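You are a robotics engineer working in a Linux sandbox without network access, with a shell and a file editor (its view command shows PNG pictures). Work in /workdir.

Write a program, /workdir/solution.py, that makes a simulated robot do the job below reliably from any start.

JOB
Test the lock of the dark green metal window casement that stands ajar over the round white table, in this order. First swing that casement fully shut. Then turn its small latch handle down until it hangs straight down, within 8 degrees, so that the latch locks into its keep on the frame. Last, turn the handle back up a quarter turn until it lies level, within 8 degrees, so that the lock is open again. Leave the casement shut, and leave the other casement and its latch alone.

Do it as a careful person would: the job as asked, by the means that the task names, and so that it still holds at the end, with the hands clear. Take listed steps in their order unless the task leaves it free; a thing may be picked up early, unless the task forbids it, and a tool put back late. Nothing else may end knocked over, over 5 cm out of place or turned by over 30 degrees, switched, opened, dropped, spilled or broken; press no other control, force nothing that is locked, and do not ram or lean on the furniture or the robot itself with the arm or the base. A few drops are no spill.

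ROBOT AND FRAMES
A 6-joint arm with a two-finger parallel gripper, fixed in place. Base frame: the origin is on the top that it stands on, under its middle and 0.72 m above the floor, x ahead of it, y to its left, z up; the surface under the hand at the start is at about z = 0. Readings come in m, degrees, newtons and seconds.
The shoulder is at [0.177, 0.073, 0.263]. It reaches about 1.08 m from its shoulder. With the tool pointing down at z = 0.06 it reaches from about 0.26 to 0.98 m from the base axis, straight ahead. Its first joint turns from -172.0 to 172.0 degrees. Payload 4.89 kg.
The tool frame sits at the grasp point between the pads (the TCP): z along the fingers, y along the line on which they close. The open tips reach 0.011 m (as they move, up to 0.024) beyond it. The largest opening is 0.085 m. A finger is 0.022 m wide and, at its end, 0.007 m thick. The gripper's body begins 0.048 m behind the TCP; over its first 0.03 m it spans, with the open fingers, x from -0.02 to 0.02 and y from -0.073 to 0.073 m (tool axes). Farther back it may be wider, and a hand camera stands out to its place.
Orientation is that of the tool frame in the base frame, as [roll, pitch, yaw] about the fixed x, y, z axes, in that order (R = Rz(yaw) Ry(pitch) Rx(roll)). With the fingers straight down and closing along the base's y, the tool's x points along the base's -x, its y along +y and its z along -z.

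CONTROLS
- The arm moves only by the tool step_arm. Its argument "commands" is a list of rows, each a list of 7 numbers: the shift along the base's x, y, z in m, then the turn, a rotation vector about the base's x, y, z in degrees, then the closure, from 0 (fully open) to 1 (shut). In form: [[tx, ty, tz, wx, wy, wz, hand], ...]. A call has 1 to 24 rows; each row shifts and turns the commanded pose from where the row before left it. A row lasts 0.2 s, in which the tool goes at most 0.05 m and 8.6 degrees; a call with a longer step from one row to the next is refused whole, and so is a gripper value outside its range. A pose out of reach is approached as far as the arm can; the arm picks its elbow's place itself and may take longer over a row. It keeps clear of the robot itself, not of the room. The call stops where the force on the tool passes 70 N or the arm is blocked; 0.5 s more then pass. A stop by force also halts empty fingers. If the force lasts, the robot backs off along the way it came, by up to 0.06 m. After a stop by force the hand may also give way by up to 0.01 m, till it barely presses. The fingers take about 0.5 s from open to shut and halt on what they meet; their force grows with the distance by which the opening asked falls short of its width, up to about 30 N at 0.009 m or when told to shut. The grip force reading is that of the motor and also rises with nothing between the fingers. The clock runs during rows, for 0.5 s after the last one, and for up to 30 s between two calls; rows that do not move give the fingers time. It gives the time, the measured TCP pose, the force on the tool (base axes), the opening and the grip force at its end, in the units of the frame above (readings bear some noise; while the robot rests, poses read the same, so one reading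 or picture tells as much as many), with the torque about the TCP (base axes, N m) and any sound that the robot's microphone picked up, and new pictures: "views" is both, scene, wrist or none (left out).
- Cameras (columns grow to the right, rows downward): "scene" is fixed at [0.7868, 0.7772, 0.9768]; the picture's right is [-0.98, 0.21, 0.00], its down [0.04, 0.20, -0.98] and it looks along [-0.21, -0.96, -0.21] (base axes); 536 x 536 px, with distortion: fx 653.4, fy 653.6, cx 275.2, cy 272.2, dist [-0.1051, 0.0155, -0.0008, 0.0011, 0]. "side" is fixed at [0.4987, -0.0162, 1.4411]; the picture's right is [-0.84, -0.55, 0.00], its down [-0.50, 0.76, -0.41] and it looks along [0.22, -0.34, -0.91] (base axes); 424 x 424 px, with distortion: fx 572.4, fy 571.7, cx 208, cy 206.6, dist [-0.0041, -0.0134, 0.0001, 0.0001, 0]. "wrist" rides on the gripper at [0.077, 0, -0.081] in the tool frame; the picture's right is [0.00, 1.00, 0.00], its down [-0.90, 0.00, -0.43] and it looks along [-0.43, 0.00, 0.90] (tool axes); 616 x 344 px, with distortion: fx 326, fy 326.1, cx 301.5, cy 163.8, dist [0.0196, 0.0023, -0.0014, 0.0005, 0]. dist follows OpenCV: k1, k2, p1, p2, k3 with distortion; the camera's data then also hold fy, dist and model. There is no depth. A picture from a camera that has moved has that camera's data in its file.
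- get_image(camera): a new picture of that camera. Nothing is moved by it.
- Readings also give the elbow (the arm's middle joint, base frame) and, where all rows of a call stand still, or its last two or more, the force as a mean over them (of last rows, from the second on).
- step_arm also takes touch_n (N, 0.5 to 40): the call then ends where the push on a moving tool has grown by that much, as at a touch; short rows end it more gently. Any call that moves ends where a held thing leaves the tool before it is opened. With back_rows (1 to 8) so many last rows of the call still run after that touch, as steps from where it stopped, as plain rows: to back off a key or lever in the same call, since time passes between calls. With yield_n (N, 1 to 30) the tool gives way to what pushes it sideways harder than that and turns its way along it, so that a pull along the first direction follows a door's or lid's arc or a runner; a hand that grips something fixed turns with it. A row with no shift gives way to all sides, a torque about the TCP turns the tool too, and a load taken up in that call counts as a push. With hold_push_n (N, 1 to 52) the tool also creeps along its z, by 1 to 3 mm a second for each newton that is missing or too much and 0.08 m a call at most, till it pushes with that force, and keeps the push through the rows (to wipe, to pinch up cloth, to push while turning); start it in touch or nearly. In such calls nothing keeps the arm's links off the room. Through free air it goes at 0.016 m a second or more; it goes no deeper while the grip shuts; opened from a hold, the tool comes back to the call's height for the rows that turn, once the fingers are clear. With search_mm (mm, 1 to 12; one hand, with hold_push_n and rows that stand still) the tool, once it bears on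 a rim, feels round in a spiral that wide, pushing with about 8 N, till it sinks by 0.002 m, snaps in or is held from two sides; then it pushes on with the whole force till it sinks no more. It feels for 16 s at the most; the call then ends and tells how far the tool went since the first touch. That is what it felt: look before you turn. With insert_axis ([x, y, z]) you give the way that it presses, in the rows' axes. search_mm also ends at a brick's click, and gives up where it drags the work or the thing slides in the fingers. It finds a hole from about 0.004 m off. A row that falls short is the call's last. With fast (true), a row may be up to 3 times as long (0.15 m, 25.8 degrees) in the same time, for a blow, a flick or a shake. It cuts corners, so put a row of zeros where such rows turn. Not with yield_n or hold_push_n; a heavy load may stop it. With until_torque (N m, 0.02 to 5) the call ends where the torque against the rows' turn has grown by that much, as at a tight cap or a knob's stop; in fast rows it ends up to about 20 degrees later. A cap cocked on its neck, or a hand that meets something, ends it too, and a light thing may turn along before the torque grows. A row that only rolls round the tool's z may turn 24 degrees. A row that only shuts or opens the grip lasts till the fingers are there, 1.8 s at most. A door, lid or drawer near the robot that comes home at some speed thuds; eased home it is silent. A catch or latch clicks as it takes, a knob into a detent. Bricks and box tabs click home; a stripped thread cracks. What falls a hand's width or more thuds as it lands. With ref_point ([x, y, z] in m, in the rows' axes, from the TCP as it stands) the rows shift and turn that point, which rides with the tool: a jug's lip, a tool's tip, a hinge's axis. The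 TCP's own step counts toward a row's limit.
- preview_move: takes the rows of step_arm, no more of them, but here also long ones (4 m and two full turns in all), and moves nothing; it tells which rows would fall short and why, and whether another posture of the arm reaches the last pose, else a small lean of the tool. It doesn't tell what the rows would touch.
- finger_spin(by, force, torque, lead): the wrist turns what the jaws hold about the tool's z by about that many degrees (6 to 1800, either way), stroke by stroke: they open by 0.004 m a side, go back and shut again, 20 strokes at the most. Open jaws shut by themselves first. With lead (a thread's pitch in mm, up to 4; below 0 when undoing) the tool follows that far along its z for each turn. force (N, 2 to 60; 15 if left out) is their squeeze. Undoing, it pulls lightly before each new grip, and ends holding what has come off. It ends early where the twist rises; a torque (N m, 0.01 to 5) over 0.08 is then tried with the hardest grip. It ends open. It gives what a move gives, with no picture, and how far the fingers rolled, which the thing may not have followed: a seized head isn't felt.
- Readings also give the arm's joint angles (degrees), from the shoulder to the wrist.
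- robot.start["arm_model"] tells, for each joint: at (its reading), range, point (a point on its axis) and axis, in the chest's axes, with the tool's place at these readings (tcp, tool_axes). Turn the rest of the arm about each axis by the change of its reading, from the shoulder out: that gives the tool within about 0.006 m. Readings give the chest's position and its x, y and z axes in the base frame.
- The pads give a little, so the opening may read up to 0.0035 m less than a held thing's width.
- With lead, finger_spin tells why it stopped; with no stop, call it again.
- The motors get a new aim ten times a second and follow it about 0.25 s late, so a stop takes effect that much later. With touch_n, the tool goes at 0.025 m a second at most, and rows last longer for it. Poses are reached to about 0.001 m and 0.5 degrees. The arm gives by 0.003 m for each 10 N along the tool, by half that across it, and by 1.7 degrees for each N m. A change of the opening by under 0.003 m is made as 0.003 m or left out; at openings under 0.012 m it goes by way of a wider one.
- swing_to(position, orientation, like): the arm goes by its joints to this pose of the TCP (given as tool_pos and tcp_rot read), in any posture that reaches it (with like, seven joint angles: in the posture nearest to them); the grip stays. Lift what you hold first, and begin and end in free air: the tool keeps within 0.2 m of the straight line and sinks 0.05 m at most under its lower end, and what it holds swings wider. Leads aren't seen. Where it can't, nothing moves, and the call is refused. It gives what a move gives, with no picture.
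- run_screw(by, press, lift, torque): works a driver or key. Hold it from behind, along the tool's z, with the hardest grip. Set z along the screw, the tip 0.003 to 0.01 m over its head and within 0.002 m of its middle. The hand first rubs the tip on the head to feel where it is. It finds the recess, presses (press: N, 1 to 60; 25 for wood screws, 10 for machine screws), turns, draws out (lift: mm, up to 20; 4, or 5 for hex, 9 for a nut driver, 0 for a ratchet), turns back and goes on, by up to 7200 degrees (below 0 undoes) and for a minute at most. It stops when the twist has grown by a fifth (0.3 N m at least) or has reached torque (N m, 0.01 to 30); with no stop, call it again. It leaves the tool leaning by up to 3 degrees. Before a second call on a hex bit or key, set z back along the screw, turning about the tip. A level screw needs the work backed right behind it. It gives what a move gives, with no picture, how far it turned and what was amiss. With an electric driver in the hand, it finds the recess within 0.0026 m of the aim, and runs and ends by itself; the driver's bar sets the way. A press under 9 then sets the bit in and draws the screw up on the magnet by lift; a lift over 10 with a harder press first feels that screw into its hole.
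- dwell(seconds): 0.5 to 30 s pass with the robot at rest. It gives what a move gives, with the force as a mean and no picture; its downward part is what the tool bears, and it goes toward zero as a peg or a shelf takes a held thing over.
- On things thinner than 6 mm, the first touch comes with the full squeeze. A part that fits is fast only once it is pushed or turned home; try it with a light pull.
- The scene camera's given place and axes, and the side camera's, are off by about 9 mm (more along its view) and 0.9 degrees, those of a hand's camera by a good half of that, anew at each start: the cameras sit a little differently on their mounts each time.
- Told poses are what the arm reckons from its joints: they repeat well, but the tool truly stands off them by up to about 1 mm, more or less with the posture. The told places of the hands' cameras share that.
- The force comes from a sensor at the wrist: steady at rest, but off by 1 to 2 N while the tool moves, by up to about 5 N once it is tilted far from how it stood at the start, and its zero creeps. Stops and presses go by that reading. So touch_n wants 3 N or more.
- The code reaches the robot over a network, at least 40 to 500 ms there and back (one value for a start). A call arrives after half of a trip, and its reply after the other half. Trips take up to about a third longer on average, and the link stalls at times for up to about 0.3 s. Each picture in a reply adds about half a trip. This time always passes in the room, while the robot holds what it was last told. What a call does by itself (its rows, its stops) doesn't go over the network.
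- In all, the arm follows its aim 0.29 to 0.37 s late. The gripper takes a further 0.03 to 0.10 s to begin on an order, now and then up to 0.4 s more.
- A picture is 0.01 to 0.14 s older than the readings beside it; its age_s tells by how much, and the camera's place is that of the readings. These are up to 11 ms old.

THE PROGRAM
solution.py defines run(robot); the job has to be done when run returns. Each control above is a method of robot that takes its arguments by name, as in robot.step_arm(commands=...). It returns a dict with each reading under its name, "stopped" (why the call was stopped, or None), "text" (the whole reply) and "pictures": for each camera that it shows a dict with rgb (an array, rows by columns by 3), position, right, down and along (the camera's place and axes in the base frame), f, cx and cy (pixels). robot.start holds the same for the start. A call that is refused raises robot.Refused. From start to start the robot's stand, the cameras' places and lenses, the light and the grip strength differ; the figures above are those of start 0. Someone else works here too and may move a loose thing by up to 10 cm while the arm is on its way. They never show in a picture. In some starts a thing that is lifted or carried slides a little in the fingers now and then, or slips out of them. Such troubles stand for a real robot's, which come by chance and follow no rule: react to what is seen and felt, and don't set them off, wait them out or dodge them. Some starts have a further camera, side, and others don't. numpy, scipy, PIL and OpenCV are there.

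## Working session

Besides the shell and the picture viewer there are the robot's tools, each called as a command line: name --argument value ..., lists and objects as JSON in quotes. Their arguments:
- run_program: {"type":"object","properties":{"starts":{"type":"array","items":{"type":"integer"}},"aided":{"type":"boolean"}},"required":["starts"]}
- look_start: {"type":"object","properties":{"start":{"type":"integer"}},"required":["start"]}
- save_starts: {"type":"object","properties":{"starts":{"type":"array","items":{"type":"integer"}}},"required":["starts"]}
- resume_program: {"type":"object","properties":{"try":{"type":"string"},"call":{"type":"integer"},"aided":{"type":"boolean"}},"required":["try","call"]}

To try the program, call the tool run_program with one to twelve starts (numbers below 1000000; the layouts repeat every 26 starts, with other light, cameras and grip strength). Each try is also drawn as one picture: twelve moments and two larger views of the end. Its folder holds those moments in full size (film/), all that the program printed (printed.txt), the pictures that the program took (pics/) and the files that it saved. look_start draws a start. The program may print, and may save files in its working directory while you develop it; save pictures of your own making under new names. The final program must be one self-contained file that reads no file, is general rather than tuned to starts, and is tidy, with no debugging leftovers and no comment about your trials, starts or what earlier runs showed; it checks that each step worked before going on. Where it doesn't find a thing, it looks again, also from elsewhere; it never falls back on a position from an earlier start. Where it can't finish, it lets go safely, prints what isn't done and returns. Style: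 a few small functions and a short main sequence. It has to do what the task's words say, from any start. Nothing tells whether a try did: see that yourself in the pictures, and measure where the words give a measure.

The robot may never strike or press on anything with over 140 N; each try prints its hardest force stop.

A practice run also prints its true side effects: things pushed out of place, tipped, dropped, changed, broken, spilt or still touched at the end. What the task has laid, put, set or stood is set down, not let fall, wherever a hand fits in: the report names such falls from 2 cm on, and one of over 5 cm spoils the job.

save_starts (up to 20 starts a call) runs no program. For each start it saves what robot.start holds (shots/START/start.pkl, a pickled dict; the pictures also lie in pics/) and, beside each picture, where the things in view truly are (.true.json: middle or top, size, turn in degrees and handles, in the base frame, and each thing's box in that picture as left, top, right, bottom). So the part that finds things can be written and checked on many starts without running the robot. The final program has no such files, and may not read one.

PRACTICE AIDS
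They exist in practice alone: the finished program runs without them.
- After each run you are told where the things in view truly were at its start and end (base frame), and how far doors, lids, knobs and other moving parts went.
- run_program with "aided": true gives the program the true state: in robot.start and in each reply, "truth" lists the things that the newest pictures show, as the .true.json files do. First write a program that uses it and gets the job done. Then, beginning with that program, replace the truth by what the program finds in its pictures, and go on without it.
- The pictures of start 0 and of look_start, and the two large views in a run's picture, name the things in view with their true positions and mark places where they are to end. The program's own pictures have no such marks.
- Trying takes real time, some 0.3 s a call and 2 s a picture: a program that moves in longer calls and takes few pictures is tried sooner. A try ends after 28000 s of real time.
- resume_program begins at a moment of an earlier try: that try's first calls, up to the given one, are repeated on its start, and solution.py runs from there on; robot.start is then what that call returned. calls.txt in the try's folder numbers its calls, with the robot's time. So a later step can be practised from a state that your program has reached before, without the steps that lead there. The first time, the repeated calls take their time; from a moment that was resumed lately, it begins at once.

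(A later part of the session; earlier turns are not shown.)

View /workdir/runs/014_start700203/film.png

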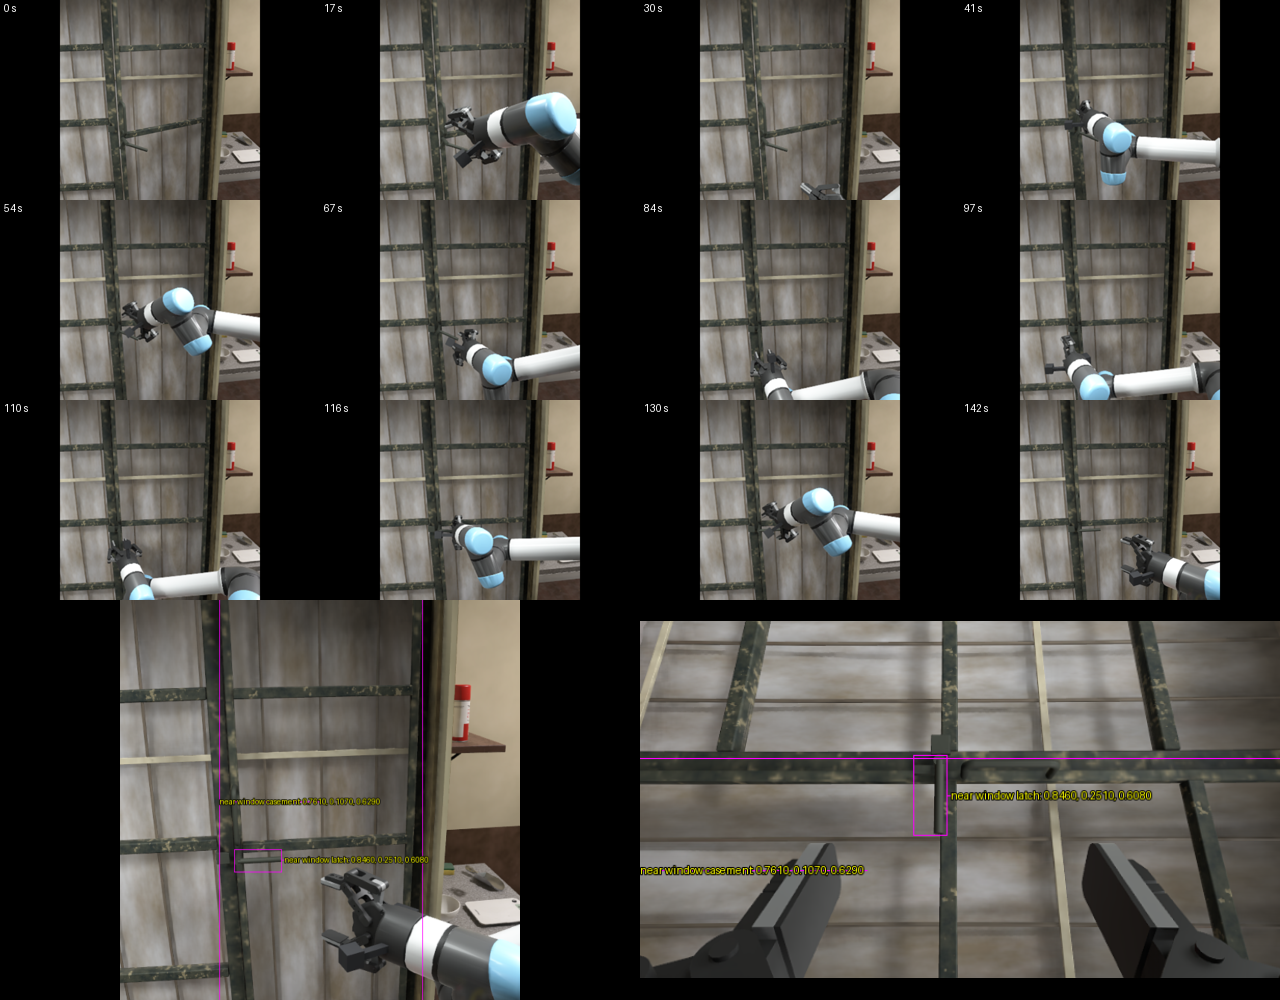

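run_program --starts '[780001,780030,780058,780085,780113,780140,780168,780195,780223,780250,780278,780305]'

```text
start 780001: the program ran to its end; ended at 157 s after 58 calls; force stops 0; side effects: none; picture: runs/015_start780001/film.png
truly, at the start (base frame, m): near window casement middle [0.711, 0.15, 0.629], turned to 19.8 degrees (shut 0.0, open 50.0); near window latch middle [0.744, 0.317, 0.599], turned to 60.0 degrees (shut 0.0, open 90.0)
truly, at the end (base frame, m): near window casement middle [0.761, 0.107, 0.629], turned to 0.0 degrees (shut 0.0, open 50.0); near window latch middle [0.846, 0.251, 0.608], turned to 90.0 degrees (shut 0.0, open 90.0)
truly, parts that move: near window casement turns from 0 (shut) to 50 (open) degrees: 19.8 at the start, -0 to 19.8 on the way, 0 at the end; near window latch turns from 0 (shut) to 90 (open) degrees: 60 at the start, -0 to 90 on the way, 90 at the end; far window latch turns from 0 (shut) to 90 (open) degrees: 0 at the start, 0 to 0 on the way, 0 at the end
Done: shut the casement (ajar 0.1 degrees, lever 60.0 degrees).
Done: lock the latch (ajar 0.1 degrees, lever 0.0 degrees).
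Done: unlock the latch (ajar 0.1 degrees, lever 90.1 degrees).

start 780030: the program ran to its end; ended at 139 s after 58 calls; force stops 0; side effects: none; picture: runs/015_start780030/film.png
truly, at the start (base frame, m): near window casement middle [0.711, 0.15, 0.629], turned to 19.8 degrees (shut 0.0, open 50.0); near window latch middle [0.744, 0.317, 0.599], turned to 60.0 degrees (shut 0.0, open 90.0)
truly, at the end (base frame, m): near window casement middle [0.761, 0.107, 0.629], turned to 0.0 degrees (shut 0.0, open 50.0); near window latch middle [0.846, 0.251, 0.608], turned to 90.0 degrees (shut 0.0, open 90.0)
truly, parts that move: near window casement turns from 0 (shut) to 50 (open) degrees: 19.8 at the start, -0 to 19.8 on the way, 0 at the end; near window latch turns from 0 (shut) to 90 (open) degrees: 60 at the start, -0 to 90 on the way, 90 at the end; far window latch turns from 0 (shut) to 90 (open) degrees: 0 at the start, 0 to 0 on the way, 0 at the end
Done: shut the casement (ajar 0.1 degrees, lever 60.1 degrees).
Done: lock the latch (ajar 0.1 degrees, lever 0.0 degrees).
Done: unlock the latch (ajar 0.1 degrees, lever 90.0 degrees).

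start 780058: the program ran to its end; ended at 156 s after 58 calls; force stops 0; side effects: none; picture: runs/015_start780058/film.png
truly, at the start (base frame, m): near window casement middle [0.609, -0.347, 0.629], turned to 19.8 degrees (shut 0.0, open 50.0); near window latch middle [0.751, -0.252, 0.599], turned to 60.0 degrees (shut 0.0, open 90.0)
truly, at the end (base frame, m): near window casement middle [0.614, -0.413, 0.629], turned to 0.0 degrees (shut 0.0, open 50.0); near window latch middle [0.776, -0.371, 0.608], turned to 90.0 degrees (shut 0.0, open 90.0)
truly, parts that move: near window casement turns from 0 (shut) to 50 (open) degrees: 19.8 at the start, -0 to 19.8 on the way, 0 at the end; near window latch turns from 0 (shut) to 90 (open) degrees: 60 at the start, -0 to 90 on the way, 90 at the end; far window latch turns from 0 (shut) to 90 (open) degrees: 0 at the start, 0 to 0 on the way, 0 at the end
Done: shut the casement (ajar 0.0 degrees, lever 60.0 degrees).
Done: lock the latch (ajar 0.1 degrees, lever 0.2 degrees).
Done: unlock the latch (ajar 0.0 degrees, lever 90.0 degrees).

start 780085: the program ran to its end; ended at 155 s after 58 calls; force stops 0; side effects: none; picture: runs/015_start780085/film.png
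truly, at the start (base frame, m): near window casement middle [0.711, 0.15, 0.629], turned to 19.8 degrees (shut 0.0, open 50.0); near window latch middle [0.744, 0.317, 0.599], turned to 60.0 degrees (shut 0.0, open 90.0)
truly, at the end (base frame, m): near window casement middle [0.761, 0.107, 0.629], turned to 0.0 degrees (shut 0.0, open 50.0); near window latch middle [0.847, 0.251, 0.608], turned to 90.0 degrees (shut 0.0, open 90.0)
truly, parts that move: near window casement turns from 0 (shut) to 50 (open) degrees: 19.8 at the start, -0 to 19.8 on the way, 0 at the end; near window latch turns from 0 (shut) to 90 (open) degrees: 60 at the start, -0 to 90 on the way, 90 at the end; far window latch turns from 0 (shut) to 90 (open) degrees: 0 at the start, 0 to 0 on the way, 0 at the end
Done: shut the casement (ajar 0.0 degrees, lever 60.0 degrees).
Done: lock the latch (ajar 0.1 degrees, lever -0.0 degrees).
Done: unlock the latch (ajar 0.0 degrees, lever 90.0 degrees).

start 780113: the program ran to its end; ended at 150 s after 58 calls; force stops 0; side effects: none; picture: runs/015_start780113/film.png
truly, at the start (base frame, m): near window casement middle [0.609, -0.347, 0.629], turned to 19.8 degrees (shut 0.0, open 50.0); near window latch middle [0.751, -0.252, 0.599], turned to 60.0 degrees (shut 0.0, open 90.0)
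truly, at the end (base frame, m): near window casement middle [0.614, -0.413, 0.629], turned to 0.0 degrees (shut 0.0, open 50.0); near window latch middle [0.776, -0.371, 0.608], turned to 90.0 degrees (shut 0.0, open 90.0)
truly, parts that move: near window casement turns from 0 (shut) to 50 (open) degrees: 19.8 at the start, -0 to 19.8 on the way, 0 at the end; near window latch turns from 0 (shut) to 90 (open) degrees: 60 at the start, -0 to 90 on the way, 90 at the end; far window latch turns from 0 (shut) to 90 (open) degrees: 0 at the start, 0 to 0 on the way, 0 at the end
Done: shut the casement (ajar 0.1 degrees, lever 59.9 degrees).
Done: lock the latch (ajar 0.1 degrees, lever -0.0 degrees).
Done: unlock the latch (ajar 0.1 degrees, lever 90.0 degrees).

start 780140: the program ran to its end; ended at 134 s after 58 calls; force stops 0; side effects: none; picture: runs/015_start780140/film.png
truly, at the start (base frame, m): near window casement middle [0.711, 0.15, 0.629], turned to 19.8 degrees (shut 0.0, open 50.0); near window latch middle [0.744, 0.317, 0.599], turned to 60.0 degrees (shut 0.0, open 90.0)
truly, at the end (base frame, m): near window casement middle [0.761, 0.107, 0.629], turned to -0.0 degrees (shut 0.0, open 50.0); near window latch middle [0.847, 0.251, 0.608], turned to 90.0 degrees (shut 0.0, open 90.0)
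truly, parts that move: near window casement turns from 0 (shut) to 50 (open) degrees: 19.8 at the start, -0 to 19.8 on the way, -0 at the end; near window latch turns from 0 (shut) to 90 (open) degrees: 60 at the start, -0 to 90 on the way, 90 at the end; far window latch turns from 0 (shut) to 90 (open) degrees: 0 at the start, 0 to 0 on the way, 0 at the end
Done: shut the casement (ajar 0.0 degrees, lever 60.1 degrees).
Done: lock the latch (ajar 0.1 degrees, lever 0.2 degrees).
Done: unlock the latch (ajar 0.0 degrees, lever 90.1 degrees).

start 780168: the program ran to its end; ended at 137 s after 58 calls; force stops 0; side effects: none; picture: runs/015_start780168/film.png
truly, at the start (base frame, m): near window casement middle [0.609, -0.347, 0.629], turned to 19.8 degrees (shut 0.0, open 50.0); near window latch middle [0.751, -0.252, 0.599], turned to 60.0 degrees (shut 0.0, open 90.0)
truly, at the end (base frame, m): near window casement middle [0.614, -0.413, 0.629], turned to -0.0 degrees (shut 0.0, open 50.0); near window latch middle [0.776, -0.372, 0.608], turned to 90.0 degrees (shut 0.0, open 90.0)
truly, parts that move: near window casement turns from 0 (shut) to 50 (open) degrees: 19.8 at the start, -0 to 19.8 on the way, -0 at the end; near window latch turns from 0 (shut) to 90 (open) degrees: 60 at the start, -0 to 90 on the way, 90 at the end; far window latch turns from 0 (shut) to 90 (open) degrees: 0 at the start, 0 to 0 on the way, 0 at the end
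Done: shut the casement (ajar 0.1 degrees, lever 60.0 degrees).
Done: lock the latch (ajar 0.1 degrees, lever 0.0 degrees).
Done: unlock the latch (ajar 0.1 degrees, lever 90.0 degrees).

start 780195: the program ran to its end; ended at 139 s after 58 calls; force stops 0; side effects: none; picture: runs/015_start780195/film.png
truly, at the start (base frame, m): near window casement middle [0.711, 0.15, 0.629], turned to 19.8 degrees (shut 0.0, open 50.0); near window latch middle [0.744, 0.317, 0.599], turned to 60.0 degrees (shut 0.0, open 90.0)
truly, at the end (base frame, m): near window casement middle [0.761, 0.107, 0.629], turned to 0.0 degrees (shut 0.0, open 50.0); near window latch middle [0.847, 0.251, 0.608], turned to 90.0 degrees (shut 0.0, open 90.0)
truly, parts that move: near window casement turns from 0 (shut) to 50 (open) degrees: 19.8 at the start, -0 to 19.8 on the way, 0 at the end; near window latch turns from 0 (shut) to 90 (open) degrees: 60 at the start, -0 to 90 on the way, 90 at the end; far window latch turns from 0 (shut) to 90 (open) degrees: 0 at the start, 0 to 0 on the way, 0 at the end
Done: shut the casement (ajar 0.1 degrees, lever 60.0 degrees).
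Done: lock the latch (ajar 0.1 degrees, lever -0.1 degrees).
Done: unlock the latch (ajar 0.1 degrees, lever 90.0 degrees).

start 780223: the program ran to its end; ended at 136 s after 58 calls; force stops 0; side effects: none; picture: runs/015_start780223/film.png
truly, at the start (base frame, m): near window casement middle [0.609, -0.347, 0.629], turned to 19.8 degrees (shut 0.0, open 50.0); near window latch middle [0.751, -0.252, 0.599], turned to 60.0 degrees (shut 0.0, open 90.0)
truly, at the end (base frame, m): near window casement middle [0.614, -0.413, 0.629], turned to 0.0 degrees (shut 0.0, open 50.0); near window latch middle [0.776, -0.371, 0.608], turned to 90.0 degrees (shut 0.0, open 90.0)
truly, parts that move: near window casement turns from 0 (shut) to 50 (open) degrees: 19.8 at the start, -0 to 19.8 on the way, 0 at the end; near window latch turns from 0 (shut) to 90 (open) degrees: 60 at the start, -0 to 90 on the way, 90 at the end; far window latch turns from 0 (shut) to 90 (open) degrees: 0 at the start, 0 to 0 on the way, 0 at the end
Done: shut the casement (ajar 0.1 degrees, lever 60.0 degrees).
Done: lock the latch (ajar 0.1 degrees, lever 0.1 degrees).
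Done: unlock the latch (ajar 0.1 degrees, lever 90.0 degrees).

start 780250: the program ran to its end; ended at 143 s after 60 calls; force stops 0; side effects: none; picture: runs/015_start780250/film.png
truly, at the start (base frame, m): near window casement middle [0.711, 0.15, 0.629], turned to 19.8 degrees (shut 0.0, open 50.0); near window latch middle [0.744, 0.317, 0.599], turned to 60.0 degrees (shut 0.0, open 90.0)
truly, at the end (base frame, m): near window casement middle [0.761, 0.107, 0.629], turned to -0.0 degrees (shut 0.0, open 50.0); near window latch middle [0.847, 0.251, 0.608], turned to 90.0 degrees (shut 0.0, open 90.0)
truly, parts that move: near window casement turns from 0 (shut) to 50 (open) degrees: 19.8 at the start, -0 to 19.8 on the way, -0 at the end; near window latch turns from 0 (shut) to 90 (open) degrees: 60 at the start, -0 to 90 on the way, 90 at the end; far window latch turns from 0 (shut) to 90 (open) degrees: 0 at the start, 0 to 0 on the way, 0 at the end
Done: shut the casement (ajar 0.1 degrees, lever 60.0 degrees).
Done: lock the latch (ajar 0.1 degrees, lever 0.1 degrees).
Done: unlock the latch (ajar 0.1 degrees, lever 90.1 degrees).

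start 780278: the program ran to its end; ended at 139 s after 58 calls; force stops 0; side effects: none; picture: runs/015_start780278/film.png
truly, at the start (base frame, m): near window casement middle [0.609, -0.347, 0.629], turned to 19.8 degrees (shut 0.0, open 50.0); near window latch middle [0.751, -0.252, 0.599], turned to 60.0 degrees (shut 0.0, open 90.0)
truly, at the end (base frame, m): near window casement middle [0.614, -0.413, 0.629], turned to 0.0 degrees (shut 0.0, open 50.0); near window latch middle [0.776, -0.372, 0.608], turned to 90.0 degrees (shut 0.0, open 90.0)
truly, parts that move: near window casement turns from 0 (shut) to 50 (open) degrees: 19.8 at the start, -0 to 19.8 on the way, 0 at the end; near window latch turns from 0 (shut) to 90 (open) degrees: 60 at the start, -0 to 90 on the way, 90 at the end; far window latch turns from 0 (shut) to 90 (open) degrees: 0 at the start, 0 to 0 on the way, 0 at the end
Done: shut the casement (ajar 0.1 degrees, lever 60.0 degrees).
Done: lock the latch (ajar 0.1 degrees, lever -0.1 degrees).
Done: unlock the latch (ajar 0.1 degrees, lever 90.0 degrees).

start 780305: the program ran to its end; ended at 132 s after 58 calls; force stops 0; side effects: none; picture: runs/015_start780305/film.png
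truly, at the start (base frame, m): near window casement middle [0.711, 0.15, 0.629], turned to 19.8 degrees (shut 0.0, open 50.0); near window latch middle [0.744, 0.317, 0.599], turned to 60.0 degrees (shut 0.0, open 90.0)
truly, at the end (base frame, m): near window casement middle [0.761, 0.107, 0.629], turned to 0.0 degrees (shut 0.0, open 50.0); near window latch middle [0.847, 0.251, 0.608], turned to 90.0 degrees (shut 0.0, open 90.0)
truly, parts that move: near window casement turns from 0 (shut) to 50 (open) degrees: 19.8 at the start, -0 to 19.8 on the way, 0 at the end; near window latch turns from 0 (shut) to 90 (open) degrees: 60 at the start, -0 to 90 on the way, 90 at the end; far window latch turns from 0 (shut) to 90 (open) degrees: 0 at the start, 0 to 0 on the way, 0 at the end
Done: shut the casement (ajar 0.1 degrees, lever 60.0 degrees).
Done: lock the latch (ajar 0.2 degrees, lever -0.0 degrees).
Done: unlock the latch (ajar 0.1 degrees, lever 90.1 degrees).
```

```bash
cd /workdir; cmp solution.py dev/clean.py && echo same; grep -n "^import\|^from" solution.py
```

```text
same
7:import cv2
8:import numpy as np
9:from scipy.ndimage import map_coordinates
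10:from scipy.spatial.transform import Rotation
```

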